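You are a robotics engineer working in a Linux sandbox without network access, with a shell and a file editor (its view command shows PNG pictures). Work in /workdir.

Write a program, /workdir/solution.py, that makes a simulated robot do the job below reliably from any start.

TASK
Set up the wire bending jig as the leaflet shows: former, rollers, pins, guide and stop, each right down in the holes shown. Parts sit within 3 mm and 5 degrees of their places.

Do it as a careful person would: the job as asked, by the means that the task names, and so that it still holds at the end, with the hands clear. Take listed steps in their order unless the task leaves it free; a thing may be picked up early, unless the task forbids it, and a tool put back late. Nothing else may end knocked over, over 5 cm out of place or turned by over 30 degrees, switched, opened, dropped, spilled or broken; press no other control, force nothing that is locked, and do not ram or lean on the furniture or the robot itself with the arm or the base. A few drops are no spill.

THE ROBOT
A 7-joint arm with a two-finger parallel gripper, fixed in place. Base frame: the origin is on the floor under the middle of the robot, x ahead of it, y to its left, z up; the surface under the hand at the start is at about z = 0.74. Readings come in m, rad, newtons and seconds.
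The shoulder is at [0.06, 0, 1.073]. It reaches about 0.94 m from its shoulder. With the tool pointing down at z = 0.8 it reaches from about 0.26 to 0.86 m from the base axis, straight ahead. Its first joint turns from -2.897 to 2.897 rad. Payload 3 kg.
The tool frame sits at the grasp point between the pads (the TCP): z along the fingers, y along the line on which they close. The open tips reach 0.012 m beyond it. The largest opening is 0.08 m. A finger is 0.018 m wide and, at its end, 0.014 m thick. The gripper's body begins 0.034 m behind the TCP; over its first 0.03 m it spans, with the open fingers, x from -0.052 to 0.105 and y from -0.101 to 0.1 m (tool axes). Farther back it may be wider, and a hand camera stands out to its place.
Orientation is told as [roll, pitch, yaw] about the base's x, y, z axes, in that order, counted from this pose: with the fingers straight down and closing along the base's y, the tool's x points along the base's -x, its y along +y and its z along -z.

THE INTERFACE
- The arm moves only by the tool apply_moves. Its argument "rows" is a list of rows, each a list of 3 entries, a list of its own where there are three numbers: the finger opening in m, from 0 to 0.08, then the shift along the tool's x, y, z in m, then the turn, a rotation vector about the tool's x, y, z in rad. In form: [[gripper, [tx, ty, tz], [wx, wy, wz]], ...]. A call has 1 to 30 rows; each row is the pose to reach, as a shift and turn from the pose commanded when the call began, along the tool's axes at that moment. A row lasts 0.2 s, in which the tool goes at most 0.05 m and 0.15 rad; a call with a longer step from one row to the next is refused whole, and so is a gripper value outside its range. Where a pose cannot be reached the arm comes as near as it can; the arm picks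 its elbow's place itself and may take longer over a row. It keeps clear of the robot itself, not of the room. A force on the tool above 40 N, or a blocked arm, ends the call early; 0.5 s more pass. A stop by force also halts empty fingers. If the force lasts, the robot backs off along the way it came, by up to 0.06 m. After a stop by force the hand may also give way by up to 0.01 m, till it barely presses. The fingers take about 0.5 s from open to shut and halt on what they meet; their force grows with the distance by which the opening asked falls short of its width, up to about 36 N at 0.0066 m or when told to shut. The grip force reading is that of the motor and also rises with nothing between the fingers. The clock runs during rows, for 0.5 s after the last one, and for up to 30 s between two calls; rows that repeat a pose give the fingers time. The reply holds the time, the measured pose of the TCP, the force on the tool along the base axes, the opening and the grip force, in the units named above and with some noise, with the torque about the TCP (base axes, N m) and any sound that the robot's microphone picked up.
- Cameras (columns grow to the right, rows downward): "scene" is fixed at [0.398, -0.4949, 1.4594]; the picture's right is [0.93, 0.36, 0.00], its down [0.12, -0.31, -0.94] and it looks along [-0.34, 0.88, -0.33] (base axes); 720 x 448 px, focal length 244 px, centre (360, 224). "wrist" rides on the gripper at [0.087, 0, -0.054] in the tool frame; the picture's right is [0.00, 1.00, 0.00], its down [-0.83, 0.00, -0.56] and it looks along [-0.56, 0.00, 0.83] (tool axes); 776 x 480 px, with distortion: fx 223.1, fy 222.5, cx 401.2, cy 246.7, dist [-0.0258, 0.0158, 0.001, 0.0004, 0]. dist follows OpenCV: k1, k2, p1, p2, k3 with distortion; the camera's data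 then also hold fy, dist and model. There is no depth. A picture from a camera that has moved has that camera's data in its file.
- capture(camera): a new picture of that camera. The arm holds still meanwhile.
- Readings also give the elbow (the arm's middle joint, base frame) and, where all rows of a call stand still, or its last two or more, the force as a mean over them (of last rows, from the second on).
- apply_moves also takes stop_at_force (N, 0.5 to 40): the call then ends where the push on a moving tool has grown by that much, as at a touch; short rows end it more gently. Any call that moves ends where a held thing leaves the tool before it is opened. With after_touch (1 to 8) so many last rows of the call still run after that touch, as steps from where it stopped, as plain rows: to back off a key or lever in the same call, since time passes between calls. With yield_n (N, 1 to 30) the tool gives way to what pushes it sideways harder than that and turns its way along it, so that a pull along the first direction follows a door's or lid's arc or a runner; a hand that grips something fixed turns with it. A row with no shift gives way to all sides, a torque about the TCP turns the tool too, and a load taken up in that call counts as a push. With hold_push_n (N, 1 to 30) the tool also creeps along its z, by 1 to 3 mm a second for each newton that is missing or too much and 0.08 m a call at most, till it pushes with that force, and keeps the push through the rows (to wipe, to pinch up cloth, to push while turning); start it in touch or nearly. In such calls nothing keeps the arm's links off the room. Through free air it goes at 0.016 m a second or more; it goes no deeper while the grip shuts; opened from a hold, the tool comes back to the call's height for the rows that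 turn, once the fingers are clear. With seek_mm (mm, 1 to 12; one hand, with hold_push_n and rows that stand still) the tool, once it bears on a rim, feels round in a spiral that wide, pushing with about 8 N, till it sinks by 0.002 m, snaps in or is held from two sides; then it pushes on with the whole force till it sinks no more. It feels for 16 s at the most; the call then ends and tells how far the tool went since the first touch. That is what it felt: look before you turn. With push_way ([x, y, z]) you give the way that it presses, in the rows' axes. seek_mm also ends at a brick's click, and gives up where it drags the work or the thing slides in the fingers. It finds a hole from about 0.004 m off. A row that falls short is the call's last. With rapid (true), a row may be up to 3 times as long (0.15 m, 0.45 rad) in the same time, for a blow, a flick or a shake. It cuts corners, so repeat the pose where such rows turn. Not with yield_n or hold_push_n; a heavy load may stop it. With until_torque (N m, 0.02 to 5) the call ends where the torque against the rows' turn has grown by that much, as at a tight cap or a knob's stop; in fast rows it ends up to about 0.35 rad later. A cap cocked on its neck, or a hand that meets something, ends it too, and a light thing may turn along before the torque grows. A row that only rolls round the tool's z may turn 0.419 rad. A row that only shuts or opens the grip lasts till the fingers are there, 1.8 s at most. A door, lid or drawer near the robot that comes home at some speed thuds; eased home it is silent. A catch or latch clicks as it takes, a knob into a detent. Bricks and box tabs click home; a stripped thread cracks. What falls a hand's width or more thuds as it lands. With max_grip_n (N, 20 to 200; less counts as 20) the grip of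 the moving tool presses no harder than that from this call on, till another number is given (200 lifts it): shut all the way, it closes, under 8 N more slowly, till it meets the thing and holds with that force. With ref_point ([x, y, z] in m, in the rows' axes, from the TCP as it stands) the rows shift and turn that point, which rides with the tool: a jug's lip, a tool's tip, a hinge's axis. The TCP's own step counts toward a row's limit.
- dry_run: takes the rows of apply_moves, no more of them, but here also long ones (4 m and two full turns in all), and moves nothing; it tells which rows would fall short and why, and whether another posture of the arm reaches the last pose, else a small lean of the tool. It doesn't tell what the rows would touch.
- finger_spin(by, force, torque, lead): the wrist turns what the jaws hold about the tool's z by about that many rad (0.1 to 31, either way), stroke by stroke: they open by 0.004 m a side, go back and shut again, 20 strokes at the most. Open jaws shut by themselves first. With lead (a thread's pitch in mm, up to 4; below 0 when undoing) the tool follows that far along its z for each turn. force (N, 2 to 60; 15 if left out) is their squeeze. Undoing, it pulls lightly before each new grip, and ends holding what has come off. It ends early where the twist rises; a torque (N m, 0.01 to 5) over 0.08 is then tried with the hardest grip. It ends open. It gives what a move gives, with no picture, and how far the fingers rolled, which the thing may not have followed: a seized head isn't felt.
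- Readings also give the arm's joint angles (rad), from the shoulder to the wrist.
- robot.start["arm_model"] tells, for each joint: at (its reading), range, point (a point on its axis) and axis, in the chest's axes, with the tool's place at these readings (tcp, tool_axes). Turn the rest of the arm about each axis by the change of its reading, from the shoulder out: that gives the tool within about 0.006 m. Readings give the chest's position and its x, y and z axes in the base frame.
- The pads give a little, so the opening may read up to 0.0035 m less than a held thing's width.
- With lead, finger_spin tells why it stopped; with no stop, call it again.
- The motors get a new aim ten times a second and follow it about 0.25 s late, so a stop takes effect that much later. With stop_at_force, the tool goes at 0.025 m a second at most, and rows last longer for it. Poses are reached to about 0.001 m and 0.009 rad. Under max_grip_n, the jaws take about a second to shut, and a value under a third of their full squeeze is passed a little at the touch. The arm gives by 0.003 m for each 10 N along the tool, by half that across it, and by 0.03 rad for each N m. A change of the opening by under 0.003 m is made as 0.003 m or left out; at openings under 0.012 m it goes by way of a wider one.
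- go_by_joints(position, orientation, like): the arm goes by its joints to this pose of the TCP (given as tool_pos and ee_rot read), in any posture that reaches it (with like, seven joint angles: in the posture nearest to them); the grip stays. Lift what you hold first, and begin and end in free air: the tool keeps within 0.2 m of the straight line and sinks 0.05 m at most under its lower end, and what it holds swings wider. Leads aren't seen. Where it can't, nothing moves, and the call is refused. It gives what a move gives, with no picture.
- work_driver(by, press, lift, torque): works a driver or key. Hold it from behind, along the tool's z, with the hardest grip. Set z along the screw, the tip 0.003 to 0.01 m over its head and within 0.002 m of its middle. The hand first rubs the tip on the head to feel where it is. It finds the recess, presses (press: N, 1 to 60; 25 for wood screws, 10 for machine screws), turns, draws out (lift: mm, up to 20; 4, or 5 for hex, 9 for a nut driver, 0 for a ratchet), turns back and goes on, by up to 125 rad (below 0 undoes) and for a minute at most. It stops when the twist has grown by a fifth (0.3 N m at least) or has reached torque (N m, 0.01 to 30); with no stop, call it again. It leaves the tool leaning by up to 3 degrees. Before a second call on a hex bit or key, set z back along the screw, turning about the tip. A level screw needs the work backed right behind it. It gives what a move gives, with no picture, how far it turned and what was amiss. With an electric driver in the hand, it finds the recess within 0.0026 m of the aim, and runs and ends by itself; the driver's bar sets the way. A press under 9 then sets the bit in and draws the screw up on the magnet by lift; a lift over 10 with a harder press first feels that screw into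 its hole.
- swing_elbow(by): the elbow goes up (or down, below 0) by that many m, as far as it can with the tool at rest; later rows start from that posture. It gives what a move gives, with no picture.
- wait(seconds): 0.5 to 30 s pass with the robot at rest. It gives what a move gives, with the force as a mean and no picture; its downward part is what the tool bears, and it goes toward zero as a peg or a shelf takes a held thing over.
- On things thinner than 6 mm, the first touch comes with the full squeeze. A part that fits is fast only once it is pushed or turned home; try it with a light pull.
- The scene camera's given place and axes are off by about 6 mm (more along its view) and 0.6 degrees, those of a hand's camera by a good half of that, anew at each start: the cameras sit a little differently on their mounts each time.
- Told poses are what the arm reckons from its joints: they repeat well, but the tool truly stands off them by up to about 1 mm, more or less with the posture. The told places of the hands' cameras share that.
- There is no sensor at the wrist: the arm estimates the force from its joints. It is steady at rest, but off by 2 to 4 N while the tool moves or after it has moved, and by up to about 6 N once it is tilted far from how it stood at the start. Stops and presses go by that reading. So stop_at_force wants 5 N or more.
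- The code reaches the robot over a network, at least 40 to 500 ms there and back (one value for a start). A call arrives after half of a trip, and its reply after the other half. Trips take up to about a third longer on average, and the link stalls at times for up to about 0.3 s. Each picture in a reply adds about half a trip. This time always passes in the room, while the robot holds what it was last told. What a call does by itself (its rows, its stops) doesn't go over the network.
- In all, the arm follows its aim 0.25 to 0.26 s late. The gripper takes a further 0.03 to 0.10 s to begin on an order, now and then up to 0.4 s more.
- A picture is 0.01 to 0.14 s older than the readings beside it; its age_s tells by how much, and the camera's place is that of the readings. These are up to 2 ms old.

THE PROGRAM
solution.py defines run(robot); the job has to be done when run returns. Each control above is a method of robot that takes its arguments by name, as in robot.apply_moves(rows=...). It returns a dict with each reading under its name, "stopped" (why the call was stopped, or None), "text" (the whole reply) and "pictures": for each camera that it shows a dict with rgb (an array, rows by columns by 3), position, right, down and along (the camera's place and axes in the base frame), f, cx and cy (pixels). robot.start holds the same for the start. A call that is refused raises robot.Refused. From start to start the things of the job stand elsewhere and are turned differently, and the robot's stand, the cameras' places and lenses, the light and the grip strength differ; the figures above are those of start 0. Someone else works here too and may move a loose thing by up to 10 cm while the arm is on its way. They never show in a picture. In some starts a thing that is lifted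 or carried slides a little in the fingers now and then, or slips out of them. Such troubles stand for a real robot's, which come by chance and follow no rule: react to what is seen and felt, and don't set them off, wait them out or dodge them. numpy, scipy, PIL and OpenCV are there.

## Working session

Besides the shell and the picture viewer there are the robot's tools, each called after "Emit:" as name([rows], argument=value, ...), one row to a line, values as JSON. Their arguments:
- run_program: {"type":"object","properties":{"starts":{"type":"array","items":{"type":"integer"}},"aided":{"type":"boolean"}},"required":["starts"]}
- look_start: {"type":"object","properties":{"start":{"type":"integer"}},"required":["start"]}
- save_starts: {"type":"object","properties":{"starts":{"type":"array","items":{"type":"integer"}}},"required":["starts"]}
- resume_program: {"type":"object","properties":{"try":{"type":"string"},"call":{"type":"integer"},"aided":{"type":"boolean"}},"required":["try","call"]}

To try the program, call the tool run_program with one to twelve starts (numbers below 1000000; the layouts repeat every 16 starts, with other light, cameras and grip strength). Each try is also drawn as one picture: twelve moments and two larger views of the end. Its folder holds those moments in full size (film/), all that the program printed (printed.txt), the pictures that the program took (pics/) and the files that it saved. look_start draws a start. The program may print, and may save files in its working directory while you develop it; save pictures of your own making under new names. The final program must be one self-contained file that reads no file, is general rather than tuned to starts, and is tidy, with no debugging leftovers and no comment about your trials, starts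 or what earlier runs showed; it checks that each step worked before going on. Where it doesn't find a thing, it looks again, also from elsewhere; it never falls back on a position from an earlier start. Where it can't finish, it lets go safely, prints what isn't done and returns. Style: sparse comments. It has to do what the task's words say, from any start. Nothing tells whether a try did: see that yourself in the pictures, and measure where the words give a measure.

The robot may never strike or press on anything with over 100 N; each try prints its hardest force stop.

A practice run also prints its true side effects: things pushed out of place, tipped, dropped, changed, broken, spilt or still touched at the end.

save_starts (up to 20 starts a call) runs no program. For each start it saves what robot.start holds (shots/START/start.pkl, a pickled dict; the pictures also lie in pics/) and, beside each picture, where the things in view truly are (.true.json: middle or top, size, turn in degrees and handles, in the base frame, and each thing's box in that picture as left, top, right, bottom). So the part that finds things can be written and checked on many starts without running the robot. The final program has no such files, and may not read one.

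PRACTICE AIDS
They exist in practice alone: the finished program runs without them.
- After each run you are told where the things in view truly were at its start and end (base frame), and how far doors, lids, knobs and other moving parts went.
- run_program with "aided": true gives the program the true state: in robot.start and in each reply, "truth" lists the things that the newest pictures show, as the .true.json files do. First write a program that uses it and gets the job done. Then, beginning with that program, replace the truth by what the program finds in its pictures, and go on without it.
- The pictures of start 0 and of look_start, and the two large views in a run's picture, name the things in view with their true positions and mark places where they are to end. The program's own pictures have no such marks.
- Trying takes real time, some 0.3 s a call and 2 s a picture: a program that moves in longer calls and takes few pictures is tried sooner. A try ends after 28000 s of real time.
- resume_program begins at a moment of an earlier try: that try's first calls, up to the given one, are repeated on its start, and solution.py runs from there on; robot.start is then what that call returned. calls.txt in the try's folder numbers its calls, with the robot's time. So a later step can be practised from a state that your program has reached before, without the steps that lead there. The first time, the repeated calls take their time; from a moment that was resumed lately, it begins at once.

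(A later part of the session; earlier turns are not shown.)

```bash
cd /workdir && cat dev/src/10_head.py dev/src/20_view.py dev/src/30_plate.py
```

```text
"""Sets up the wire bending jig: former, rollers, pins, guide and stop."""
import collections
import functools
import itertools
import math

import cv2
import numpy as np
from scipy import ndimage
from scipy.optimize import least_squares
from scipy.spatial import cKDTree
from scipy.spatial.transform import Rotation

MM = 0.001
UP = np.array([0.0, 0.0, 1.0])
TOOL_DOWN = np.diag([-1.0, 1.0, -1.0])
AMPLE = 12 * MM


class Retry(Exception):
    """A step did not work out, but the job can go on after a new look."""


# ---------------------------------------------------------------- geometry

def rot(vector):
    return Rotation.from_rotvec(vector).as_matrix()


def rotvec(matrix):
    return Rotation.from_matrix(matrix).as_rotvec()


def rot_x(angle):
    return rot([angle, 0, 0])


def rot_y(angle):
    return rot([0, angle, 0])


def rot_z(angle):
    return rot([0, 0, angle])


def pose(turn=None, place=None):
    out = np.eye(4)
    if turn is not None:
        out[:3, :3] = turn
    if place is not None:
        out[:3, 3] = place
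    return out


def inverse(T):
    return pose(T[:3, :3].T, -T[:3, :3].T @ T[:3, 3])


def moved(T, points):
    return np.asarray(points) @ T[:3, :3].T + T[:3, 3]


def shifted(T, by):
    return pose(T[:3, :3], T[:3, 3] + by)


def between(A, B, share):
    turn = rot(share * rotvec(B[:3, :3] @ A[:3, :3].T))
    return pose(turn @ A[:3, :3], A[:3, 3] + share * (B[:3, 3] - A[:3, 3]))


def apart(A, B):
    return np.linalg.norm(A[:3, 3] - B[:3, 3]), np.linalg.norm(rotvec(A[:3, :3].T @ B[:3, :3]))


def unit(vector):
    return vector / np.maximum(np.linalg.norm(vector, axis=-1, keepdims=True), 1e-12)


def turn_onto(a, b):
    axis = np.cross(a, b)
    if np.linalg.norm(axis) < 1e-9:
        return np.eye(3) if a @ b > 0 else rot(math.pi * unit(np.cross(a, [0.6, 0.8, 0.01])))
    return rot(unit(axis) * math.atan2(np.linalg.norm(axis), a @ b))


def tilt_of(T):
    return math.acos(np.clip(T[2, 2], -1, 1))


def disc(radius):
    size = 2 * int(radius) + 1
    return cv2.getStructuringElement(cv2.MORPH_ELLIPSE, (size, size))


class Box:
    """A box about a frame's origin. spare is the room that it wants round itself when it moves."""

    def __init__(self, frame, half, spare=0.0):
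        self.frame, self.half, self.spare = frame, np.array(half, float), spare

    @property
    def top(self):
        return self.frame[2, 3] + np.abs(self.frame[2, :3]) @ self.half

    def placed(self, T):
        return Box(T @ self.frame, self.half, self.spare)

    def cuts(self, origin, points, grow=0.0):
        """Whether the lines from origin to the points pass through the box."""
        back = inverse(self.frame)
        start = moved(back, origin)
        way = moved(back, points) - start
        way = np.where(np.abs(way) < 1e-12, 1e-12, way)
        a, b = (-self.half - grow - start) / way, (self.half + grow - start) / way
        enter, leave = np.minimum(a, b).max(-1), np.maximum(a, b).min(-1)
        return (enter < leave) & (leave > 0) & (enter < 1)

    def holds(self, points, grow=0.0):
        return (np.abs(moved(inverse(self.frame), points)) <= self.half + grow).all(-1)

    def lies_under(self, points, grow=0.0):
        return (np.abs(moved(inverse(self.frame), points)) <= self.half + grow)[..., :2].all(-1)


def box_between(low, high, frame=None, spare=0.0):
    low, high = np.array(low, float), np.array(high, float)
    return Box((np.eye(4) if frame is None else frame) @ pose(None, (low + high) / 2), (high - low) / 2, spare)


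def box_mm(low, high, spare, frame=None):
    return box_between(np.array(low) * MM, np.array(high) * MM, frame, spare * MM)


def box_gaps(relative, half, other_half):
    """Gaps between pairs of boxes by their separating axes; relative is the other's frame in the first's."""
    R, t = relative[:, :3, :3], relative[:, :3, 3]
    A = np.abs(R)
    faces = np.abs(t) - half - np.einsum("nij,nj->ni", A, other_half)
    other_faces = np.abs(np.einsum("nij,ni->nj", R, t)) - other_half - np.einsum("nij,ni->nj", A, half)
    b, c = [1, 2, 0], [2, 0, 1]
    edges = (np.abs(t[:, c, None] * R[:, b] - t[:, b, None] * R[:, c])
             - half[:, b, None] * A[:, c] - half[:, c, None] * A[:, b]
             - other_half[:, None, b] * A[:, :, c] - other_half[:, None, c] * A[:, :, b])
    edges = np.where(A < 0.999, edges / np.sqrt(np.maximum(1 - R ** 2, 1e-6)), -1)
    return np.max([faces.max(1), other_faces.max(1), edges.max((1, 2))], 0)


def slack(frames, boxes, obstacles):
    """For each frame, the room that the boxes on it have beyond their spare, up to AMPLE."""
    frames = np.reshape(frames, (-1, 4, 4))
    least = np.full(len(frames), AMPLE)
    if not (len(frames) and obstacles):
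        return least
    backs = np.array([inverse(box.frame) for box in obstacles])
    halves = np.array([box.half for box in obstacles])
    for box in boxes:
        placed = frames @ box.frame
        middles = np.einsum("oij,nj->noi", backs[:, :3], placed[:, :, 3])
        away = np.linalg.norm(np.maximum(np.abs(middles) - halves, 0), axis=-1)
        k, near = np.nonzero(away < np.linalg.norm(box.half) + box.spare + AMPLE)
        if len(k):
            gaps = box_gaps(backs[near] @ placed[k], halves[near], np.tile(box.half, (len(k), 1)))
            np.minimum.at(least, k, gaps - box.spare)
    return least


def finger_boxes(opening):
    half = opening / 2 / MM
    right = [box_mm([-9, half, -6], [9, half + 14.5, 12], 1.5),
             box_mm([-10, -3.5, -23], [10, 3.5, 0], 2, pose(rot_x(0.62), np.array([0, half + 11.5, -5]) * MM)),
             box_mm([-10.5, half + 13, -36], [10.5, half + 28, -23], 2.5)]
    return right + [box.placed(pose(rot_z(math.pi))) for box in right]


PALM = [box_mm([-20, -102, -62], [20, 102, -34], 4), box_mm([-30, -102, -115], [30, 102, -62], 4)]
HAND_BODY = PALM + [box_mm([-53, -17, -84], [-20, 17, -45], 4),
                    box_mm([-14, -15, -26], [14, 15, 1], 5, pose(rot_y(-0.597), np.array([84, 0, -54]) * MM)),
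                    box_mm([30, -7, -100], [80, 7, -68], 5),
                    box_mm([-44, -92, -160], [44, 44, -112], 6),
                    box_mm([-50, -50, -290], [50, 50, -160], 8)]


# ---------------------------------------------------------------- cameras

MATERIALS = ["unseen", "other", "orange", "brass", "green", "blue", "red", "wood", "bench", "paper"]


def sample(image, uv):
    """Values of the image at pixel positions of any array shape."""
    flat = np.asarray(uv, np.float32).reshape(-1, 2)
    count = len(flat)
    grid = np.zeros((max(1, math.ceil(count / 1024)) * 1024, 2), np.float32)
    grid[:count] = np.clip(flat, -50, 5000)
    out = cv2.remap(image, grid.reshape(-1, 1024, 2), None, cv2.INTER_LINEAR, borderMode=cv2.BORDER_REPLICATE)
    return out.reshape((-1,) + image.shape[2:])[:count].reshape(np.shape(uv)[:-1] + image.shape[2:])


def chroma(colour):
    return np.log((colour[..., ::2] + 4) / (colour[..., 1:2] + 4))


def ramp(value, zero, one):
    return np.clip((value - zero) / (one - zero), 0, 1)


class Mount:
    """The hand camera: its told place on the tool, how far it truly sits off that, its colour cast."""

    def __init__(self, told):
        self.told = told
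        self.grey = np.zeros(2, np.float32)
        self.bench = np.zeros(2, np.float32)
        self.error = np.zeros(6)
        self.doubt = 6 * MM
        self.masks = {}

    def offset(self):
        return pose(rot(self.error[3:]), self.error[:3])

    def settle(self, error):
        self.error, self.doubt, self.masks = error, 1.2 * MM, {}


def camera_frame(picture):
    u, _, vt = np.linalg.svd(np.array([picture["right"], picture["down"], picture["along"]], float).T)
    return pose(u @ vt, picture["position"])


class View:
    def __init__(self, picture, mount, opening):
        self.rgb = np.ascontiguousarray(picture["rgb"][..., :3])
        self.image = self.rgb.astype(np.float32)
        self.told = camera_frame(picture)
        self.mount, self.opening = mount, opening
        self.tool = self.told @ inverse(mount.told)
        self.focal = np.array([picture["f"], picture.get("fy", picture["f"])], float)
        self.centre = np.array([picture["cx"], picture["cy"]], float)
        self.dist = np.array(picture.get("dist", np.zeros(5)), float)
        self.nudge = np.eye(4)
        self.colours = self.classed = None

    @property
    def frame(self):
        return self.told @ self.mount.offset() @ self.nudge

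    def project(self, points, frame=None):
        local = moved(inverse(self.frame if frame is None else frame), points)
        depth = np.maximum(local[..., 2], 1e-3)
        x, y = np.clip(local[..., 0] / depth, -3, 3), np.clip(local[..., 1] / depth, -3, 3)
        k1, k2, p1, p2, k3 = self.dist
        r = x * x + y * y
        gain = 1 + r * (k1 + r * (k2 + r * k3))
        u = x * gain + 2 * p1 * x * y + p2 * (r + 2 * x * x)
        v = y * gain + p1 * (r + 2 * y * y) + 2 * p2 * x * y
        return np.stack([u, v], -1) * self.focal + self.centre

    def rays(self, uv):
        matrix = np.array([[self.focal[0], 0, self.centre[0]], [0, self.focal[1], self.centre[1]], [0, 0, 1]])
        flat = cv2.undistortPoints(np.asarray(uv, float).reshape(-1, 1, 2), matrix, self.dist)[:, 0]
        return unit(np.column_stack([flat, np.ones(len(flat))])) @ self.frame[:3, :3].T

    def onto_level(self, uv, height):
        eye, rays = self.frame[:3, 3], self.rays(uv)
        return eye + rays * ((height - eye[2]) / np.minimum(rays[:, 2], -1e-3))[:, None]

    @property
    def free(self):
        """Pixels that the hand does not cover."""
        key = round(self.opening / (2 * MM))
        if key not in self.mount.masks:
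            rows, columns = self.rgb.shape[:2]
            uv = np.stack(np.meshgrid(np.arange(0, columns, 2) + 0.5, np.arange(0, rows, 2) + 0.5), -1)
            eye = self.frame[:3, 3]
            ends = eye + 0.3 * self.rays(uv)
            covered = np.zeros(len(ends), bool)
            for box in finger_boxes(self.opening) + PALM:
                covered |= box.placed(self.tool).cuts(eye, ends, self.mount.doubt + MM)
            free = cv2.resize((~covered).reshape(uv.shape[:2]).astype(np.uint8), (columns, rows),
                              interpolation=cv2.INTER_NEAREST)
            free[:3], free[-3:], free[:, :3], free[:, -3:] = 0, 0, 0, 0
            self.mount.masks[key] = free
        return self.mount.masks[key]

    def colour(self, name):
        """How much each pixel looks like that material, from 0 to 1."""
        if self.colours is None:
            smooth = cv2.GaussianBlur(self.image, (0, 0), 0.8)
            red, blue = np.moveaxis(chroma(smooth) - self.mount.grey, -1, 0)
            off_red, off_blue = red - self.mount.bench[0], blue - self.mount.bench[1]
            hue = -blue / np.maximum(red, 0.05)
            shade = ramp(smooth[..., 1], 100, 50)
            found = {
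                "orange": ramp(red - 0.06 * shade, 0.46, 0.6) * ramp(hue, 0.45, 0.65) * ramp(hue, 2.4, 1.9),
                "brass": ramp(blue + 0.14 * shade, -0.44, -0.68) * ramp(hue, 1.75, 2.35) * ramp(red, 0.02, 0.14),
                "green": ramp(red, -0.12, -0.36) * ramp(blue, -0.1, -0.3),
                "blue": ramp(blue - red, 0.2, 0.55) * ramp(blue, -0.02, 0.12),
                "red": ramp(red, 0.45, 0.68) * ramp(hue, 0.65, 0.45),
                "wood": ramp(off_red, 0.05, 0.11) * ramp(red, 0.56, 0.46) * ramp(hue, 2.3, 1.7) * ramp(hue, 0.3, 0.45),
                "bench": (ramp(np.abs(off_red), 0.085, 0.055) * ramp(off_blue, 0.13, 0.08)
                          * ramp(off_blue + 0.12 * shade, -0.36, -0.24)),
                "paper": ramp(np.hypot(red - 0.05, blue + 0.04), 0.15, 0.09),
            }
            self.colours = {key: (255 * value).astype(np.uint8) for key, value in found.items()}
        return self.colours[name]

    @property
    def labels(self):
        """Each pixel's material as its number in MATERIALS."""
        if self.classed is None:
            levels = np.array([np.full_like(self.free, 110)] + [self.colour(name) for name in MATERIALS[2:]])
            self.classed = (levels.argmax(0) + 1).astype(np.uint8) * self.free
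        return self.classed

    def lookup(self, image, uv):
        rows, columns = image.shape[:2]
        return image[np.clip(np.rint(uv[..., 1]), 0, rows - 1).astype(int),
                     np.clip(np.rint(uv[..., 0]), 0, columns - 1).astype(int)]

    def shows(self, points):
        return self.lookup(self.free, self.project(points)) > 0


# ---------------------------------------------------------------- the plate

PITCH = 25 * MM
HOLE_RADIUS = 5 * MM
PLATE_THICKNESS = 20.5 * MM
BENCH_GUESS = 0.74
HOLES = np.array([[(column - 4) * PITCH, (2 - row) * PITCH, 0] for column in range(9) for row in range(5)])
PAINTED_BOW = np.array([[-93, 6, 0], [-93, -6, 0], [-90, 14, 0], [-90, -14, 0], [-62, 34, 0], [-62, -34, 0],
                        [-83, 25, 0], [-83, -25, 0], [-38, 34, 0], [-38, -34, 0]]) * MM


def level_grid(low, high, step, height):
    xs, ys = np.arange(low[0], high[0], step), np.arange(low[1], high[1], step)
    return np.stack(np.meshgrid(xs, ys, [height], indexing="ij"), -1)[:, :, 0]


def dark_spots(view, height):
    """Hole-sized dark spots on the level at that height."""
    eye = view.frame[:3, 3]
    step = 1.25 * MM
    grid = level_grid(eye[:2] - 0.55, eye[:2] + 0.55, step, height)
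    uv = view.project(grid)
    grey = np.log(sample(view.image, uv).mean(-1) + 8)
    seen = cv2.erode(view.lookup(view.free, uv), disc(6))
    smooth = cv2.GaussianBlur(grey, (0, 0), 1.2)
    depth = (cv2.morphologyEx(smooth, cv2.MORPH_CLOSE, disc(6)) - smooth) * seen
    depth = cv2.GaussianBlur(depth, (0, 0), 1.5)
    peaks = (depth == cv2.dilate(depth, disc(7))) & (depth > 0.15)
    return grid[peaks]


def find_plate(view):
    """The plate's frame as this one picture shows it, and how many holes bear it out."""
    height = BENCH_GUESS + PLATE_THICKNESS
    spots = dark_spots(view, height)[:, :2]
    gaps = np.linalg.norm(spots[:, None] - spots[None], axis=-1)
    near = np.abs(gaps - PITCH) < 3.5 * MM
    best, most = None, 0
    for seed in np.argsort(-near.sum(1))[:40]:
        if near[seed].sum() < 3:
            break
        ways = spots[near[seed]] - spots[seed]
        yaw = np.angle(np.exp(4j * np.arctan2(ways[:, 1], ways[:, 0])).sum()) / 4
        affine = np.vstack([PITCH * rot_z(yaw)[:2, :2].T, spots[seed]])
        for reach in (1.5, 2.5, 4.5, 8.5):
            cells = (spots - affine[2]) @ np.linalg.pinv(affine[:2])
            whole = np.rint(cells)
            good = (np.abs(cells - whole).max(1) < 0.16) & (np.abs(cells).max(1) < reach)
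            design = np.column_stack([whole[good], np.ones(good.sum())])
            if np.linalg.matrix_rank(design) == 3:
                affine = np.linalg.lstsq(design, spots[good], rcond=None)[0]
        if np.abs(np.linalg.svd(affine[:2])[1] / PITCH - 1).max() > 0.15:
            continue
        for long_axis, half in enumerate(([4, 2], [2, 4])):
            for middle in np.ndindex(9, 9):
                middle = np.array(middle) - 4
                count = (np.abs(whole[good] - middle) <= half).all(1).sum()
                if count > most:
                    way = affine[long_axis]
                    most = count
                    best = pose(rot_z(math.atan2(way[1], way[0])), [*(middle @ affine[:2] + affine[2]), height])
    return best, most


def measure_holes(view, plate, coarse=False):
    """Which holes show clearly in the view, and the pixels of their middles."""
    centres = moved(plate, HOLES)
    angles = np.arange(24) * math.pi / 12
    ways = np.column_stack([np.cos(angles), np.sin(angles), 0 * angles])
    grey = view.image.mean(-1)
    if coarse:
        span = np.arange(-16, 17) * 0.5 * MM
        shifts = np.stack(np.meshgrid(span, span, [0.0]), -1).reshape(-1, 3)
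        rings = [np.log(sample(grey, view.project(centres[:, None, None] + shifts[:, None] + r * ways[::3])) + 8)
                 for r in (3 * MM, 7.5 * MM)]
        contrast = np.minimum(rings[1] - rings[0], 0.6).mean(-1) * view.shows(centres)[:, None]
        centres = centres + shifts[contrast.sum(0).argmax()]
    radii = np.arange(2, 8.1, 0.25) * MM
    for _ in range(3):
        profile = sample(grey, view.project(centres[:, None, None] + ways[:, None] * radii[:, None]))
        slope = ndimage.gaussian_filter1d(profile, 2, axis=-1, order=1, mode="nearest")
        weight = np.maximum(slope - 0.5 * slope.max(-1, keepdims=True), 0) + 1e-9
        edge = (weight * radii).sum(-1) / weight.sum(-1)
        outside, inside = profile[..., -3:].mean(-1), profile[..., :3].mean(-1)
        level = np.median(outside, -1, keepdims=True)
        usable = (outside > 1.2 * inside + 2) & (np.abs(profile.max(-1) / (level + 1) - 1) < 0.3)
        design = np.column_stack([ways[:, :2], np.ones(len(ways))])
        trust = usable + 1e-6
        for _ in range(4):
            normal = np.einsum("ha,ai,aj->hij", trust, design, design)
            fit = np.linalg.solve(normal, np.einsum("ha,ai,ha->hi", trust, design, edge)[..., None])[..., 0]
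            miss = edge - fit @ design.T
            trust = usable / (1 + (miss / (0.3 * MM)) ** 2) + 1e-6
        centres = centres + np.column_stack([np.clip(fit[:, :2], -2 * MM, 2 * MM), np.zeros(len(fit))])
    clear = ((usable & (np.abs(miss) < 0.5 * MM)).sum(1) >= 17) & (np.abs(fit[:, 2] - HOLE_RADIUS) < 0.9 * MM)
    clear &= view.shows(centres[:, None] + 7 * MM * ways[::3]).all(1)
    return np.flatnonzero(clear), view.project(centres[clear])


def calibrate(views, plate, mount, height_doubt):
    """Fits the camera's mounting error and the plate's frame to the holes seen from several sides."""
    def frame_of(values):
        return pose(rot_z(values[3]), values[:3])

    def misses(values):
        offset = pose(rot(values[7:10]), values[4:7])
        holes = moved(frame_of(values), HOLES)
        out = [[(values[2] - height) / height_doubt], values[4:7] / (4 * MM), values[7:10] / 0.008, values[10:] / wobble]
        for view, (which, uv), nudge in zip(views, seen, values[10:].reshape(-1, 6)):
            frame = view.told @ offset @ pose(rot(nudge[3:]), nudge[:3])
            out.append((view.project(holes[which], frame) - uv).ravel() / 0.25)
        return np.concatenate(out)

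    height = plate[2, 3]
    wobble = np.tile([0.25 * MM] * 3 + [0.001] * 3, len(views))
    values = np.concatenate([plate[:3, 3], [math.atan2(plate[1, 0], plate[0, 0])], mount.error, 0 * wobble])
    for coarse in (True, False):
        seen = [measure_holes(view, plate, coarse) for view in views]
        if sum(len(which) >= 12 for which, _ in seen) < 3:
            raise Retry("too few of the plate's holes are in view")
        fit = least_squares(misses, values, loss="linear" if coarse else "soft_l1", f_scale=2, x_scale=MM)
        values, plate = fit.x, frame_of(fit.x)
        mount.settle(values[4:10])
    if np.median(np.abs(fit.fun)) > 2:
        raise Retry("the pictures of the plate do not agree")
    paint = [0.0, 0.0]
    for view in views:
        for k, frame in enumerate((plate, plate @ pose(rot_z(math.pi)))):
            points = moved(frame, PAINTED_BOW)[:, None] + np.array([[0, 0, 0], [4, 4, 0], [-4, -4, 0]]) * MM
            grey = np.log(sample(view.image, view.project(points)).mean(-1) + 8)
            paint[k] += ((grey[:, 0] - grey[:, 1:].max(1)) * view.shows(points).all(1)).clip(0, 0.5).sum()
    return plate if paint[0] >= paint[1] else plate @ pose(rot_z(math.pi))


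def align(view, plate):
    """Corrects the view's place by the holes that it shows."""
    def misses(values):
        frame = told @ pose(rot(values[3:]), values[:3])
        return np.concatenate([(view.project(holes, frame) - uv).ravel() / 0.25, values[:3] / (0.5 * MM), values[3:] / 0.002])

    told = view.frame
    which, uv = measure_holes(view, plate)
    holes = moved(plate, HOLES[which])
    if len(which) >= 6:
        values = least_squares(misses, np.zeros(6), loss="soft_l1", f_scale=2, x_scale=MM).x
        view.nudge = pose(rot(values[3:]), values[:3])
    dbg('align', len(which), view.nudge[:3, 3] * 1000, rotvec(view.nudge[:3, :3]))  #D


def learn_colours(views, plate, mount):
    """Takes the plate as grey, and what mostly lies round it as the bench's colour."""
    def median(points):
        return np.median(np.concatenate([chroma(sample(view.image, view.project(points)))[view.shows(points)]
                                         for view in views]), 0)

    around = level_grid([-0.15, -0.15], [0.15, 0.1], 5 * MM, -PLATE_THICKNESS).reshape(-1, 3)
    around = around[(np.abs(around[:, 0]) > 0.135) | (np.abs(around[:, 1]) > 0.09)]
    mount.grey = median(moved(plate, HOLES + [PITCH / 2, PITCH / 2, 0]))
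    mount.bench = median(moved(plate, around)) - mount.grey
```

```bash
cd /workdir && cat dev/src/40_parts.py dev/src/45_fit.py dev/src/50_scene.py
```

```text
# ---------------------------------------------------------------- the parts

PEG_LENGTH = 13.5 * MM
PEG_RADIUS = 4.4 * MM


def circle(radius, x=0.0, sides=32):
    angles = np.arange(sides) * 2 * math.pi / sides
    return np.column_stack([x + radius * np.cos(angles), radius * np.sin(angles)])


def oblong(x0, x1, half):
    return np.array([[x0, -half], [x1, -half], [x1, half], [x0, half]], float)


class Piece:
    """A convex outline (mm) drawn out between two heights over the part's underside."""

    def __init__(self, outline, bottom, top, colour):
        self.outline, self.bottom, self.top, self.colour = outline * MM, bottom * MM, top * MM, colour
        self.corners = np.vstack([np.column_stack([self.outline, np.full(len(outline), z)])
                                  for z in (self.bottom, self.top)])
        edges = np.roll(self.outline, -1, 0) - self.outline
        self.normals = unit(edges[:, ::-1] * [1, -1])
        self.offsets = (self.normals * self.outline).sum(1)

    def distance(self, points):
        side = (points[..., :2] @ self.normals.T - self.offsets).max(-1)
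        return np.maximum(side, np.maximum(self.bottom - points[..., 2], points[..., 2] - self.top))

    def boxes(self):
        """Boxes that together enclose the piece."""
        low, high = self.outline.min(0), self.outline.max(0)
        if np.ptp(self.offsets) > 0.1 * MM:
            return [box_between([*low, self.bottom], [*high, self.top], spare=2 * MM)]
        radius = self.offsets[0]
        return [box_between([-radius, -0.58 * radius, self.bottom], [radius, 0.58 * radius, self.top],
                            pose(rot_z(k * math.pi / 3), [*(low + high) / 2, 0]), 2 * MM) for k in range(3)]

    def skin(self, step):
        ring = np.vstack([a + np.outer(np.linspace(0, 1, math.ceil(np.linalg.norm(b - a) / step), False), b - a)
                          for a, b in zip(self.outline, np.roll(self.outline, -1, 0))])
        flat = level_grid(self.outline.min(0), self.outline.max(0), step, 0).reshape(-1, 3)
        flat = flat[(flat[:, :2] @ self.normals.T < self.offsets).all(1)]
        heights = np.linspace(self.bottom, self.top, math.ceil((self.top - self.bottom) / step) + 1)
        return np.vstack([np.column_stack([ring, np.full(len(ring), z)]) for z in heights]
                         + [flat + self.bottom * UP, flat + self.top * UP])


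class Kind:
    def __init__(self, name, colour, pieces, pegs, symmetry, places):
        self.name, self.colour, self.symmetry = name, colour, symmetry
        self.pegs = np.array([[x * MM, 0, 0] for x in pegs])
        self.pieces = pieces + [Piece(circle(PEG_RADIUS / MM, x, 12), -PEG_LENGTH / MM, 0, "steel") for x in pegs]
        self.places = [pose(rot_z(math.radians(turn)), [u * MM, v * MM, 0]) for u, v, turn in places]
        self.painted = np.vstack([piece.corners for piece in pieces if piece.colour == colour])
        self.corners = np.vstack([piece.corners for piece in self.pieces])
        self.middle = (self.painted.min(0) + self.painted.max(0)) / 2
        self.radius = np.linalg.norm(self.painted - self.middle, axis=1).max()
        self.top = self.corners[:, 2].max()
        self.boxes = [box for piece in self.pieces for box in piece.boxes()]
        self.skin = np.vstack([piece.skin(3.5 * MM) for piece in self.pieces])

    def distance(self, points):
        return np.min([piece.distance(points) for piece in self.pieces], 0)

    def alike(self, T, step=15):
        """The poses in which the part looks the same."""
        angles = {"round": range(0, 360, step), "twofold": (0, 180), "none": (0,)}[self.symmetry]
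        return [T @ pose(rot_z(math.radians(angle))) for angle in angles]

    def nearest_alike(self, T, near):
        if self.symmetry == "round":
            return pose(turn_onto(near[:3, 2], T[:3, 2]) @ near[:3, :3], T[:3, 3])
        return min(self.alike(T), key=lambda option: apart(option, near)[1])


BOW = np.array([[-30.5, 0], [-29.8, -7.5], [-28, -14.5], [-25.2, -21], [-21.7, -26.3], [-18, -30.3], [-15, -31.9],
                [-12, -32.3], [21.8, -32.3]])

# Places: along the plate, across it (mm from its middle hole) and the turn, as the leaflet's top view shows them.
FORMER = Kind("former", "orange", [Piece(np.vstack([BOW, BOW[:0:-1] * [1, -1]]), 0.4, 12.6, "orange"),
                                   Piece(circle(10.8), 12.6, 34, "black")], (-12.5, 12.5), "none", [(-62.5, 0, 0)])
ROLLER = Kind("roller", "brass", [Piece(circle(15.3), 0.2, 14.4, "brass"), Piece(circle(7.85), 14.4, 34.2, "brass")],
              (0,), "round", [(-25, 50, 0), (-25, -50, 0)])
PIN = Kind("pin", "green", [Piece(circle(7.3), -0.3, 34.3, "green")], (0,), "round", [(25, 25, 0), (25, -25, 0)])
GUIDE = Kind("guide", "blue", [Piece(oblong(-21.7, 21.7, 9.6), -0.4, 4, "blue"),
                               Piece(oblong(-21.7, -3.2, 9.6), 4, 28.8, "blue"),
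                               Piece(oblong(3.2, 21.7, 9.6), 4, 28.8, "blue")],
             (-12.5, 12.5), "twofold", [(75, 37.5, 90)])
STOP = Kind("stop", "red", [Piece(oblong(-21.7, 21.7, 9.6), 0, 28.8, "red")],
            (-12.5, 12.5), "twofold", [(100, -37.5, 90)])
KINDS = [FORMER, ROLLER, PIN, GUIDE, STOP]


# ---------------------------------------------------------------- fitting a part to pictures

def outlines(kind, T, view):
    """Each piece's outline in the picture as (piece, points, pixels), the farthest piece first."""
    eye = moved(inverse(T), view.frame[:3, 3])[2]
    out = []
    for piece in sorted(kind.pieces, key=lambda piece: -max(piece.bottom - eye, eye - piece.top, 0)):
        points = moved(T, piece.corners)
        uv = view.project(points)
        hull = cv2.convexHull(uv.astype(np.float32), returnPoints=False)[:, 0]
        out.append((piece, points[hull], uv[hull]))
    return out


def depth_inside(polygon, uv):
    normals = unit((np.roll(polygon, -1, 0) - polygon)[:, ::-1] * [1, -1])
    return ((normals * polygon).sum(1) - uv @ normals.T).min(-1)


def unhidden(view, points, blockers):
    seen = view.shows(points)
    eye = view.frame[:3, 3]
    for box in blockers:
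        seen &= ~box.cuts(eye, points + 1.5 * MM * unit(eye - points), -0.3 * MM)
    return seen


def contour(kind, T, view, blockers, spacing=2.0):
    """Points on the edge of the part's coloured area, their pixels and outward normals."""
    shapes = outlines(kind, T, view)
    found = []
    for k, (piece, points, uv) in enumerate(shapes):
        if piece.colour == "steel" or len(uv) < 3:
            continue
        edges = np.roll(uv, -1, 0) - uv
        lengths = np.linalg.norm(edges, axis=1) + 1e-9
        ends = np.cumsum(lengths)
        at = np.arange(spacing / 2, ends[-1], spacing)
        side = np.searchsorted(ends, at)
        share = (1 - (ends[side] - at) / lengths[side])[:, None]
        spots = points[side] + share * (np.roll(points, -1, 0) - points)[side]
        pixels = view.project(spots)
        normals = unit(edges[side, ::-1] * [1, -1])
        own = piece.colour == kind.colour
        keep = np.ones(len(spots), bool)
        for j, (other, _, polygon) in enumerate(shapes):
            if j == k or len(polygon) < 3:
                continue
            if own and (other.colour == kind.colour or j > k):
                keep &= depth_inside(polygon, pixels + 3 * normals) < -0.5
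                keep &= depth_inside(polygon, pixels) < -0.5
            elif not own and other.colour == kind.colour:
                keep &= (depth_inside(polygon, pixels + 3 * normals) > 1) & (j < k)
        found.append((spots[keep], pixels[keep], normals[keep] * (1 if own else -1)))
    if not found:
        return np.zeros((0, 3)), np.zeros((0, 2)), np.zeros((0, 2))
    spots, pixels, normals = (np.vstack(column) for column in zip(*found))
    keep = unhidden(view, spots, blockers)
    return spots[keep], pixels[keep], normals[keep]


def find_edges(kind, view, pixels, normals, reach):
    """How far along each normal the colour's edge truly lies (pixels), and how clear it is."""
    steps = np.arange(-2 * (reach + 4), 2 * (reach + 4) + 1) / 2
    lines = pixels[:, None] + normals[:, None] * steps[:, None]
    known = view.lookup(view.free, lines) > 0
    level = sample(view.colour(kind.colour), lines) / 255.0
    fall = -ndimage.correlate1d(level, np.sign(np.arange(-6, 7)) / 6, axis=1, mode="nearest")
    fall *= ndimage.minimum_filter1d(known, 9, axis=1) & (np.abs(steps) <= reach)
    best = (fall * (1 - 0.3 * (steps / reach) ** 2)).argmax(1)
    clear = ramp(fall[np.arange(len(best)), best], 0.25, 0.6)
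    if reach > 3:
        return steps[best], clear
    slope = ndimage.gaussian_filter1d(sample(view.image, lines), 1.2, axis=1, order=1, mode="nearest")
    slope = np.linalg.norm(slope, axis=-1)
    at = steps[best]
    for width in (1.5, 1.2):
        weight = slope ** 3 * np.exp(-0.5 * ((steps - at[:, None]) / width) ** 2) + 1e-9
        at = (weight * steps).sum(1) / weight.sum(1)
    return at, clear * ramp(np.abs(at - steps[best]), 2.5, 1.5)


def refine(kind, T, views, blockers, reaches=(8, 5, 3, 3), prior=None):
    """Moves the part until its outline lies on the pictures' edges.

    prior is (pose, weights): a pose to stay near and a 6 x 6 matrix that weighs its shift and turn.
    Gives the pose and the share of the outline that found its edge."""
    agree = 0.0
    for reach in reaches:
        centre = moved(T, kind.middle)
        rows, misses, weights = [], [], []
        for view in views:
            spots, pixels, normals = contour(kind, T, view, blockers)
            if len(spots):
                miss, clear = find_edges(kind, view, pixels, normals, reach)
                nudged = view.project(spots[:, None] + np.eye(3) * 1e-4) - pixels[:, None]
                pull = (nudged * normals[:, None]).sum(-1) / 1e-4
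                rows.append(np.hstack([pull, np.cross(spots - centre, pull)]))
                misses.append(miss)
                weights.append(clear)
        if not rows:
            return T, 0.0
        rows, misses, weights = np.vstack(rows), np.concatenate(misses), np.concatenate(weights)
        stiff, pulled = np.diag([1e5] * 3 + [30.0] * 3), np.zeros(6)
        if prior is not None:
            near = kind.nearest_alike(prior[0], T)
            gap = np.concatenate([moved(near, kind.middle) - centre, rotvec(near[:3, :3] @ T[:3, :3].T)])
            stiff, pulled = stiff + prior[1], prior[1] @ gap
        step = np.zeros(6)
        for scale in (reach, reach / 2, max(0.4, reach / 6), max(0.4, reach / 6)):
            trust = weights / (1 + ((misses - rows @ step) / scale) ** 2)
            step = np.linalg.solve((rows.T * trust) @ rows + stiff, (rows.T * trust) @ misses + pulled)
        turn = rot(step[3:])
        T = pose(turn @ T[:3, :3], centre + step[:3] + turn @ (T[:3, 3] - centre))
        agree = np.mean((weights > 0.3) & (np.abs(misses - rows @ step) < 1.0))
    return T, agree


def overlap(kind, T, view, blockers):
    """Pixel counts: foreseen in the part's colour, of those truly so, and of that colour just outside."""
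    shapes = outlines(kind, T, view)
    corners = np.vstack([uv for _, _, uv in shapes])
    low = np.maximum(corners.min(0) - 8, 0).astype(int)
    high = np.minimum(corners.max(0) + 9, view.rgb.shape[1::-1]).astype(int)
    if (high - low < 3).any():
        return np.zeros(3)
    window = np.s_[low[1]:high[1], low[0]:high[0]]
    own = np.zeros(high[::-1] - low[::-1], np.uint8)
    for piece, _, uv in shapes:
        cv2.fillConvexPoly(own, np.rint((uv - low) * 16).astype(np.int32), int(piece.colour == kind.colour), shift=4)
    known = view.free[window] > 0
    for other in KINDS:
        if other is not kind and {other, kind} != {FORMER, STOP}:
            known &= cv2.dilate(view.colour(other.colour)[window], disc(1)) < 160
    if blockers:
        points = moved(T, kind.skin)
        hidden = np.zeros_like(own)
        for u, v in view.project(points[~unhidden(view, points, blockers)]) - low:
            cv2.circle(hidden, (int(u), int(v)), 3, 1, -1)
    colour = view.colour(kind.colour)[window] / 255.0
    if blockers:
        known &= (hidden == 0) | (colour > 0.5)
    inside = known & (cv2.erode(own, disc(1)) > 0)
    outside = known & (cv2.dilate(own, disc(6)) > 0) & (cv2.dilate(own, disc(1)) == 0)
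    return np.array([inside.sum(), colour[inside].sum(), colour[outside].sum()])


def match(kind, T, views, blockers):
    """How well the part's foreseen area and the area of its colour agree, from 0 to 1."""
    foreseen, found, spilt = np.sum([overlap(kind, T, view, blockers) for view in views], 0)
    return found / (foreseen + spilt + 20)


def peg_evidence(kind, T, views, blockers):
    """Above 0 where something stands out at the pegs' places, below 0 where nothing does."""
    total = 0.0
    for view in views:
        bodies = [(piece, uv) for piece, _, uv in outlines(kind, T, view) if piece.colour != "steel" and len(uv) > 2]
        eye = view.frame[:3, 3]
        behind = moved(inverse(T), eye)[2] > 0
        for peg in kind.pegs:
            axis = moved(T, peg - np.outer([3, 5, 7, 9], UP) * MM)
            across = unit(np.cross(T[:3, 2], axis - eye))
            points = axis[:, None] + across[:, None] * np.array([-7, -6, -3, -1.5, 0, 1.5, 3, 6, 7])[:, None] * MM
            uv = view.project(points)
            seen = unhidden(view, points, blockers).all(1)
            for _, polygon in bodies if behind else []:
                seen &= (depth_inside(polygon, uv) < -1).all(1)
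            colour = np.log(sample(view.image, uv) + 10)
            flanks = np.stack([colour[:, :2].mean(1), colour[:, -2:].mean(1)], 1)
            change = colour[:, 2:-2, None] - flanks[:, None]
            shading = change.mean(-1, keepdims=True)
            contrast = (np.abs(shading[..., 0]) + 4 * np.abs(change - shading).max(-1)).min(-1).mean(-1)
            total += (np.minimum(contrast, 0.7) - 0.3)[seen].sum()
    return total / (4 * len(kind.pegs) * len(views))


def trial_turns(kind):
    if kind.symmetry == "round":
        heights = np.linspace(1, -1, 300)
        return np.array([rot_z(2.39996 * k) @ rot_y(math.acos(z)) for k, z in enumerate(heights)])
    return np.concatenate([Rotation.random(5000, random_state=0).as_matrix(),
                           [rot_z(math.radians(a)) @ rot_x(b * math.pi / 2) for a in range(0, 360, 10) for b in (0, 1)]])


def first_guesses(kind, centre, views, count):
    """Poses whose extent in sixteen directions of each picture fits the coloured patch at that place."""
    angles = np.arange(16) * math.pi / 8
    ways = np.column_stack([np.cos(angles), np.sin(angles)])
    pulls, extents = [], []
    for view in views:
        pixel = view.project(centre)
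        slope = (view.project(centre + np.eye(3) * MM) - pixel) / MM
        size = np.linalg.norm(slope, 2)
        rows, columns = np.nonzero((view.colour(kind.colour) > 128) & (view.free > 0))
        spots = np.column_stack([columns, rows])
        spots = spots[np.linalg.norm(spots - pixel, axis=1) < size * (kind.radius + 10 * MM)]
        if len(spots) < 12:
            continue
        patch = np.zeros(np.ptp(spots, axis=0) + 1, np.uint8)
        index = tuple((spots - spots.min(0)).T)
        patch[index] = 1
        groups = cv2.connectedComponents(cv2.dilate(patch, disc(2)))[1][index]
        closeness = np.exp(-(np.linalg.norm(spots - pixel, axis=1) / (0.6 * size * kind.radius)) ** 2)
        spots = spots[groups == np.bincount(groups, closeness).argmax()]
        reach = (spots - pixel) @ ways.T
        whole = view.lookup(view.free, spots[reach.argmax(0)] + 3 * ways) > 0
        pulls.append((ways @ slope.T)[whole] / size)
        extents.append((reach.max(0) + 0.5)[whole] / size)
    if not pulls:
        return []
    pulls, extents = np.vstack(pulls), np.concatenate(extents)
    turns = trial_turns(kind)
    corners = (kind.painted - kind.middle).astype(np.float32)
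    gaps = np.vstack([extents - ((pulls @ some).astype(np.float32) @ corners.T).max(-1)
                      for some in np.array_split(turns, 20)])
    shifts = gaps @ pulls @ np.linalg.inv(pulls.T @ pulls + 0.02 * np.eye(3))
    cost = np.abs(gaps - shifts @ pulls.T).mean(1)
    guesses = []
    for k in np.argsort(cost)[:400]:
        T = pose(turns[k], centre + shifts[k] - turns[k] @ kind.middle)
        if all(apart(kind.nearest_alike(T, other), other)[1] > 0.5 for other in guesses):
            guesses.append(T)
            if len(guesses) == count:
                break
    return guesses


def upended(kind, T):
    return T @ pose(None, kind.middle) @ pose(rot_x(math.pi)) @ pose(None, -kind.middle)


def trust(kind, T, axes, pivot, shifts, turns, sags=()):
    """A prior for refine: the part is at T, give or take shifts along the axes (mm), turns about the pivot, and sags."""
    lever = np.eye(6)
    lever[:3, 3:] = np.cross(moved(T, kind.middle) - pivot, np.eye(3))
    spread = lever @ np.kron(np.eye(2), axes) @ np.diag([*np.array(shifts) * MM, *turns])
    doubt = spread @ spread.T
    for sag in sags:
        doubt[:3, :3] += np.outer(sag, sag)
    return T, np.linalg.inv(doubt)


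def levelled(kind, T):
    """The pose set flat, if the part nearly rests on one of its faces."""
    up, centre = T[2, :3], moved(T, kind.middle)
    faces = [unit(up * [1, 1, 0]), UP, -UP] if kind.symmetry == "round" else [*np.eye(3), *-np.eye(3)]
    face = max(faces, key=lambda face: face @ up)
    if face @ up < math.cos(math.radians(7)):
        return None
    return pose(turn_onto(T[:3, :3] @ face, UP), centre) @ pose(None, -centre) @ T


def locate(kind, centre, views, blockers, scene, hints=(), count=8):
    """The part's likeliest pose near that place, and how well the pictures and the floor bear it out."""
    def rate(T, agree):
        points = moved(T, kind.skin)
        gap = points[:, 2] - scene.floor(points)
        sunk = max(-gap[kind.skin[:, 2] >= 0].min(), scene.level - points[:, 2].min()) - 2.5 * MM
        afloat = gap.min() - 3 * MM
        buried = max([box.holds(points, -2 * MM).mean() for box in scene.leaflets] + [0])
        fit = match(kind, T, views, blockers) - 25 * max(sunk, afloat, 0) - 2 * buried - 0.8 * max(0.45 - agree, 0)
        return fit + 0.15 * peg_evidence(kind, T, views, blockers), fit, T

    rough = [refine(kind, T, views, blockers, (8, 5, 4))[0]
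             for T in list(hints) + first_guesses(kind, centre, views, count)]
    rough += [upended(kind, T) for T in rough if kind is not ROLLER]
    ranked = sorted((rate(T, 1) for T in rough), key=lambda entry: -entry[0])
    fine = [rate(*refine(kind, T, views, blockers, (4, 3, 3, 3))) for _, _, T in ranked[:3]]
    if not fine:
        return None, 0.0
    _, fit, T = max(fine, key=lambda entry: entry[0])
    flat = levelled(kind, T)
    if flat is not None:
        prior = trust(kind, flat, np.eye(3), moved(flat, kind.middle), (3, 3, 3), (1e-4, 1e-4, 0.1))
        T = refine(kind, flat, views, blockers, (4, 3, 3), prior)[0]
    return T, fit


# ---------------------------------------------------------------- the bench and what stands on it

RACK_SIZE = np.array([210, 90, 18]) * MM
TRAY_HEIGHT = 27 * MM
LEAFLET_LEAN = math.radians(30)
LEAFLET_LENGTH = 0.31
LEAFLET_WIDTH = 0.42
CELL = 3 * MM
WORK_AREA = [0.24, -0.9], [1.08, 0.9]


def shares(views, points, blockers=()):
    """For each material, the share of the views of a point that show it there, and how many views those are."""
    flat = points.reshape(-1, 3)
    counts = np.zeros((len(MATERIALS), len(flat)), np.float32)
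    for view in views:
        eye = view.frame[:3, 3]
        steep = np.flatnonzero(np.hypot(*(flat - eye)[:, :2].T) < 2.5 * (eye[2] - flat[:, 2]))
        for box in blockers:
            steep = steep[~box.cuts(eye, flat[steep])]
        counts[view.lookup(view.labels, view.project(flat[steep])), steep] += 1
    counts = counts.reshape((-1,) + points.shape[:-1])
    seen = counts[1:].sum(0)
    return dict(zip(MATERIALS, counts / np.maximum(seen, 1))), seen


def patches(mask, least_area, opening=0):
    mask = cv2.morphologyEx(mask.astype(np.uint8), cv2.MORPH_OPEN, disc(opening))
    count, labels, stats, _ = cv2.connectedComponentsWithStats(mask)
    return [labels == k for k in range(1, count) if stats[k, cv2.CC_STAT_AREA] * CELL ** 2 >= least_area]


def box_round(points, bottom, top, grow=0.0):
    middle, size, degrees = cv2.minAreaRect((points[:, :2] / MM).astype(np.float32))
    half = np.array(size) * MM / 2 + grow
    return box_between([*-half, bottom], [*half, top], pose(rot_z(math.radians(degrees)), [*np.array(middle) * MM, 0]))


def leaflets_on(grid, patch, level):
    """The slabs that leaflets fill, from the straight edges on which they stand toward the robot."""
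    columns = np.flatnonzero(patch.any(0))
    edge = grid[patch.argmax(0)[columns], columns]
    while len(edge) * CELL > 0.1:
        pairs = edge[np.random.default_rng(0).integers(len(edge), size=(600, 2))]
        normals = unit(np.cross(pairs[:, 0] - pairs[:, 1], UP))
        near = np.abs(np.einsum("nij,nj->ni", edge - pairs[:, :1], normals)) < 1.5 * CELL
        near &= np.abs(edge[:, 1] - pairs[:, :, 1].mean(1, keepdims=True)) < LEAFLET_WIDTH / 2 + 5 * CELL
        near &= np.abs(normals[:, :1]) > 0.8
        foot = edge[near[near.sum(1).argmax()]]
        if len(foot) * CELL < 0.1:
            return
        slope, offset = np.polyfit(foot[:, 1], foot[:, 0], 1)
        frame = pose(rot_z(-math.atan(slope)), [offset - CELL / 2, 0, level])
        along = moved(inverse(frame), foot)[:, 1]
        unseen = np.clip(LEAFLET_WIDTH - np.ptp(along), CELL, 8 * CELL)
        yield box_between([0, along.min() - unseen, 0], [0.17, along.max() + unseen, LEAFLET_LENGTH],
                          frame @ pose(rot_y(LEAFLET_LEAN)))
        edge = edge[(edge[:, 1] < foot[:, 1].min()) | (edge[:, 1] > foot[:, 1].max())]


class Scene:
    """What stands on the bench besides the parts, as boxes."""

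    def __init__(self, plate, views):
        self.plate, self.views, self.level = plate, views, plate[2, 3] - PLATE_THICKNESS
        self.bench = box_between([0, -2, self.level - 0.5], [2, 2, self.level])
        self.grid = level_grid(*WORK_AREA, CELL, self.level + 3 * MM)
        self.share, seen = shares(views, self.grid)
        self.bare = (self.share["bench"] > 0.6) & (seen >= 2)
        self.covered = (self.share["bench"] < 0.15) & (seen >= 2)
        far = self.grid[np.flatnonzero(self.bare.sum(1) > 10).max(), 0, 0]
        self.wall = box_between([far, -2, 0], [far + 1, 2, 2])
        self.blocks = [box_mm([-126, -76, -21], [126, 76, 0], 0, plate)] + self.racks()
        self.trays = [box_round(self.grid[patch], self.level, self.level + TRAY_HEIGHT, CELL)
                      for patch in patches(self.covered & (self.share["red"] > 0.8), 0.008, 9)]
        self.covered &= ~self.blocks[0].lies_under(self.grid, 25 * MM)
        self.leaflets = [slab for patch in patches(self.covered & (self.share["paper"] > 0.4), 0.008, 1)
                         for slab in leaflets_on(self.grid, patch, self.level)]
        self.blockers = self.blocks + self.leaflets
        for box in self.blockers + self.trays + [self.wall]:
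            self.covered &= ~box.holds(self.grid, 12 * MM)
        self.things = []

    def racks(self):
        """Rack-sized boxes laid over the wooden patches so that they cover no bench."""
        tops = level_grid(*WORK_AREA, CELL, self.level + RACK_SIZE[2])
        share, seen = shares(self.views, tops)
        worth = np.where(seen >= 3, share["wood"] - 5 * share["bench"], 0).astype(np.float32)
        face = level_grid(-RACK_SIZE / 2 + CELL / 2, RACK_SIZE / 2, CELL, 0).reshape(-1, 3)
        searches = [((0, math.pi / 2), level_grid([-0.07, -0.006], [0.071, 0.007], CELL, 0)),
                    (np.linspace(-0.04, 0.04, 9), level_grid([-0.003, -0.003], [0.0035, 0.0035], MM, 0))]

        def score(frame):
            return sample(worth, (moved(frame, face) - tops[0, 0])[:, 1::-1] / CELL).mean()

        found = []
        for patch in sorted(patches(worth > 0.5, 0.004, 2), key=np.sum, reverse=True):
            frame = box_round(tops[patch], self.level, self.level + RACK_SIZE[2]).frame
            for turns, slides in searches:
                frame = max((frame @ pose(rot_z(turn)) @ pose(None, slide)
                             for turn in turns for slide in slides.reshape(-1, 3)), key=score)
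            if score(frame) > 0.4:
                found.append(Box(frame, RACK_SIZE / 2 + [MM, MM, 0]))
                worth[found[-1].lies_under(tops)] = -5
        return found

    def find_things(self, parts):
        """Boxes over all other footprints, as high as the views show no bare bench through them."""
        left = self.covered.copy()
        for part in parts:
            away = np.linalg.norm(self.grid - part.centre, axis=-1) - part.kind.radius
            left &= (away > 15 * MM) & ((away > 70 * MM) | (self.share[part.kind.colour] < 0.2))
        heights = np.arange(0, 0.25, 5 * MM)
        open_bench = [cv2.erode((view.labels == MATERIALS.index("bench")).astype(np.uint8), disc(5))
                      for view in self.views]
        self.things = []
        for patch in patches(cv2.morphologyEx(left.astype(np.uint8), cv2.MORPH_CLOSE, disc(2)), 4e-4, 2):
            foot = self.grid[patch]
            if np.ptp(foot, axis=0).max() < 0.4:
                columns = foot[::max(1, len(foot) // 200), None] + heights[:, None] * UP
                through = sum(view.lookup(mask, view.project(columns)) for view, mask in zip(self.views, open_bench))
                height = np.percentile((np.cumsum(through > 0, 1) == 0).sum(1), 95) * 5 * MM
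                self.things.append(box_round(foot, self.level, self.level + 1.5 * height + 15 * MM, 2 * CELL))

    def floor(self, points):
        heights = np.full(points.shape[:-1], self.level)
        for box in self.blocks:
            heights[box.lies_under(points)] = box.top
        return heights


class Part:
    def __init__(self, kind, T, fit):
        self.kind, self.T, self.fit = kind, T, fit

    @property
    def centre(self):
        return moved(self.T, self.kind.middle)

    @property
    def boxes(self):
        return [box.placed(self.T) for box in self.kind.boxes]


def sightings(scene, views, kinds):
    """For each kind, the places where the views agree on its colour."""
    step = 4 * MM
    grid = level_grid(*WORK_AREA, step, scene.level)
    points = grid[:, :, None] + np.arange(6, 60, 8)[:, None] * MM * UP
    probe, _ = shares(views, points[::2, ::2, 1::2])
    tinted = (np.max([probe[kind.colour] for kind in kinds], (0, 3)) > 0.25).astype(np.uint8)
    tinted = cv2.dilate(cv2.resize(tinted, grid.shape[1::-1], interpolation=cv2.INTER_NEAREST), disc(3))
    points = points[tinted > 0].reshape(-1, 3)
    for box in scene.blockers:
        points = points[~box.holds(points, 3 * MM)]
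    share, seen = shares(views, points, scene.blockers)
    empty = share["bench"] + share["wood"] + share["paper"]
    for kind in kinds:
        good = (share[kind.colour] > 0.5) & (empty < 0.25) & (share[kind.colour] * seen > 1.9)
        for tray in scene.trays if kind is STOP else []:
            good &= ~tray.lies_under(points, 8 * MM)
        spots, weights = points[good], share[kind.colour][good] ** 4
        while len(spots):
            tree = cKDTree(spots)
            some = spots[::1 + len(spots) // 300]
            middle = some[np.argmax([weights[group].sum() for group in tree.query_ball_point(some, kind.radius)])]
            for _ in range(3):
                group = tree.query_ball_point(middle, kind.radius + step)
                middle = np.average(spots[group], 0, weights[group])
            if (spots[group, 2] - scene.floor(spots[group])).min() < 24 * MM:
                yield kind, middle
            rest = np.linalg.norm(spots - middle, axis=1) > kind.radius + 2 * step
            spots, weights = spots[rest], weights[rest]


def stands_alone(kind, centre, views):
    """Whether the colour ends round that place, as it does not on a larger thing."""
    ring = np.column_stack([circle(1.3 * kind.radius + 3 * MM), np.zeros(32)])
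    return np.mean([view.lookup(view.colour(kind.colour), view.project(centre + ring @ view.frame[:3, :3].T))
                    for view in views]) < 0.25 * 255


def find_parts(scene, views, kinds=KINDS):
    """All that may be a part, the likeliest first."""
    found = []
    for kind, centre in sightings(scene, views, kinds):
        near = best_views(views, centre, scene.blockers)
        if len(near) >= 2 and stands_alone(kind, centre, near):
            T, fit = locate(kind, centre, near, scene.blockers, scene, count=4)
            if fit > 0.6:
                found.append(Part(kind, T, fit))
    parts = []
    for part in sorted(found, key=lambda part: -part.fit):
        if all(np.linalg.norm(part.centre - other.centre) > (part.kind.radius if other.kind is part.kind else 10 * MM)
               for other in parts):
            parts.append(part)
    return parts


def best_views(views, point, blockers, count=4):
    """Near views of that point from sides that differ."""
    around = point + 12 * MM * np.vstack([np.eye(3), -np.eye(3)])
    left = [view for view in views if view.shows(around).all() and unhidden(view, around, blockers).mean() > 0.6]
    chosen = []
    while left and len(chosen) < count:
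        def worth(view):
            way = view.frame[:3, 3] - point
            novelty = min([np.linalg.norm(unit(way) - unit(other.frame[:3, 3] - point)) for other in chosen] + [0.6])
            return (novelty + 0.05) / np.linalg.norm(way) ** 1.5
        chosen.append(max(left, key=worth))
        left.remove(chosen[-1])
    return chosen
```

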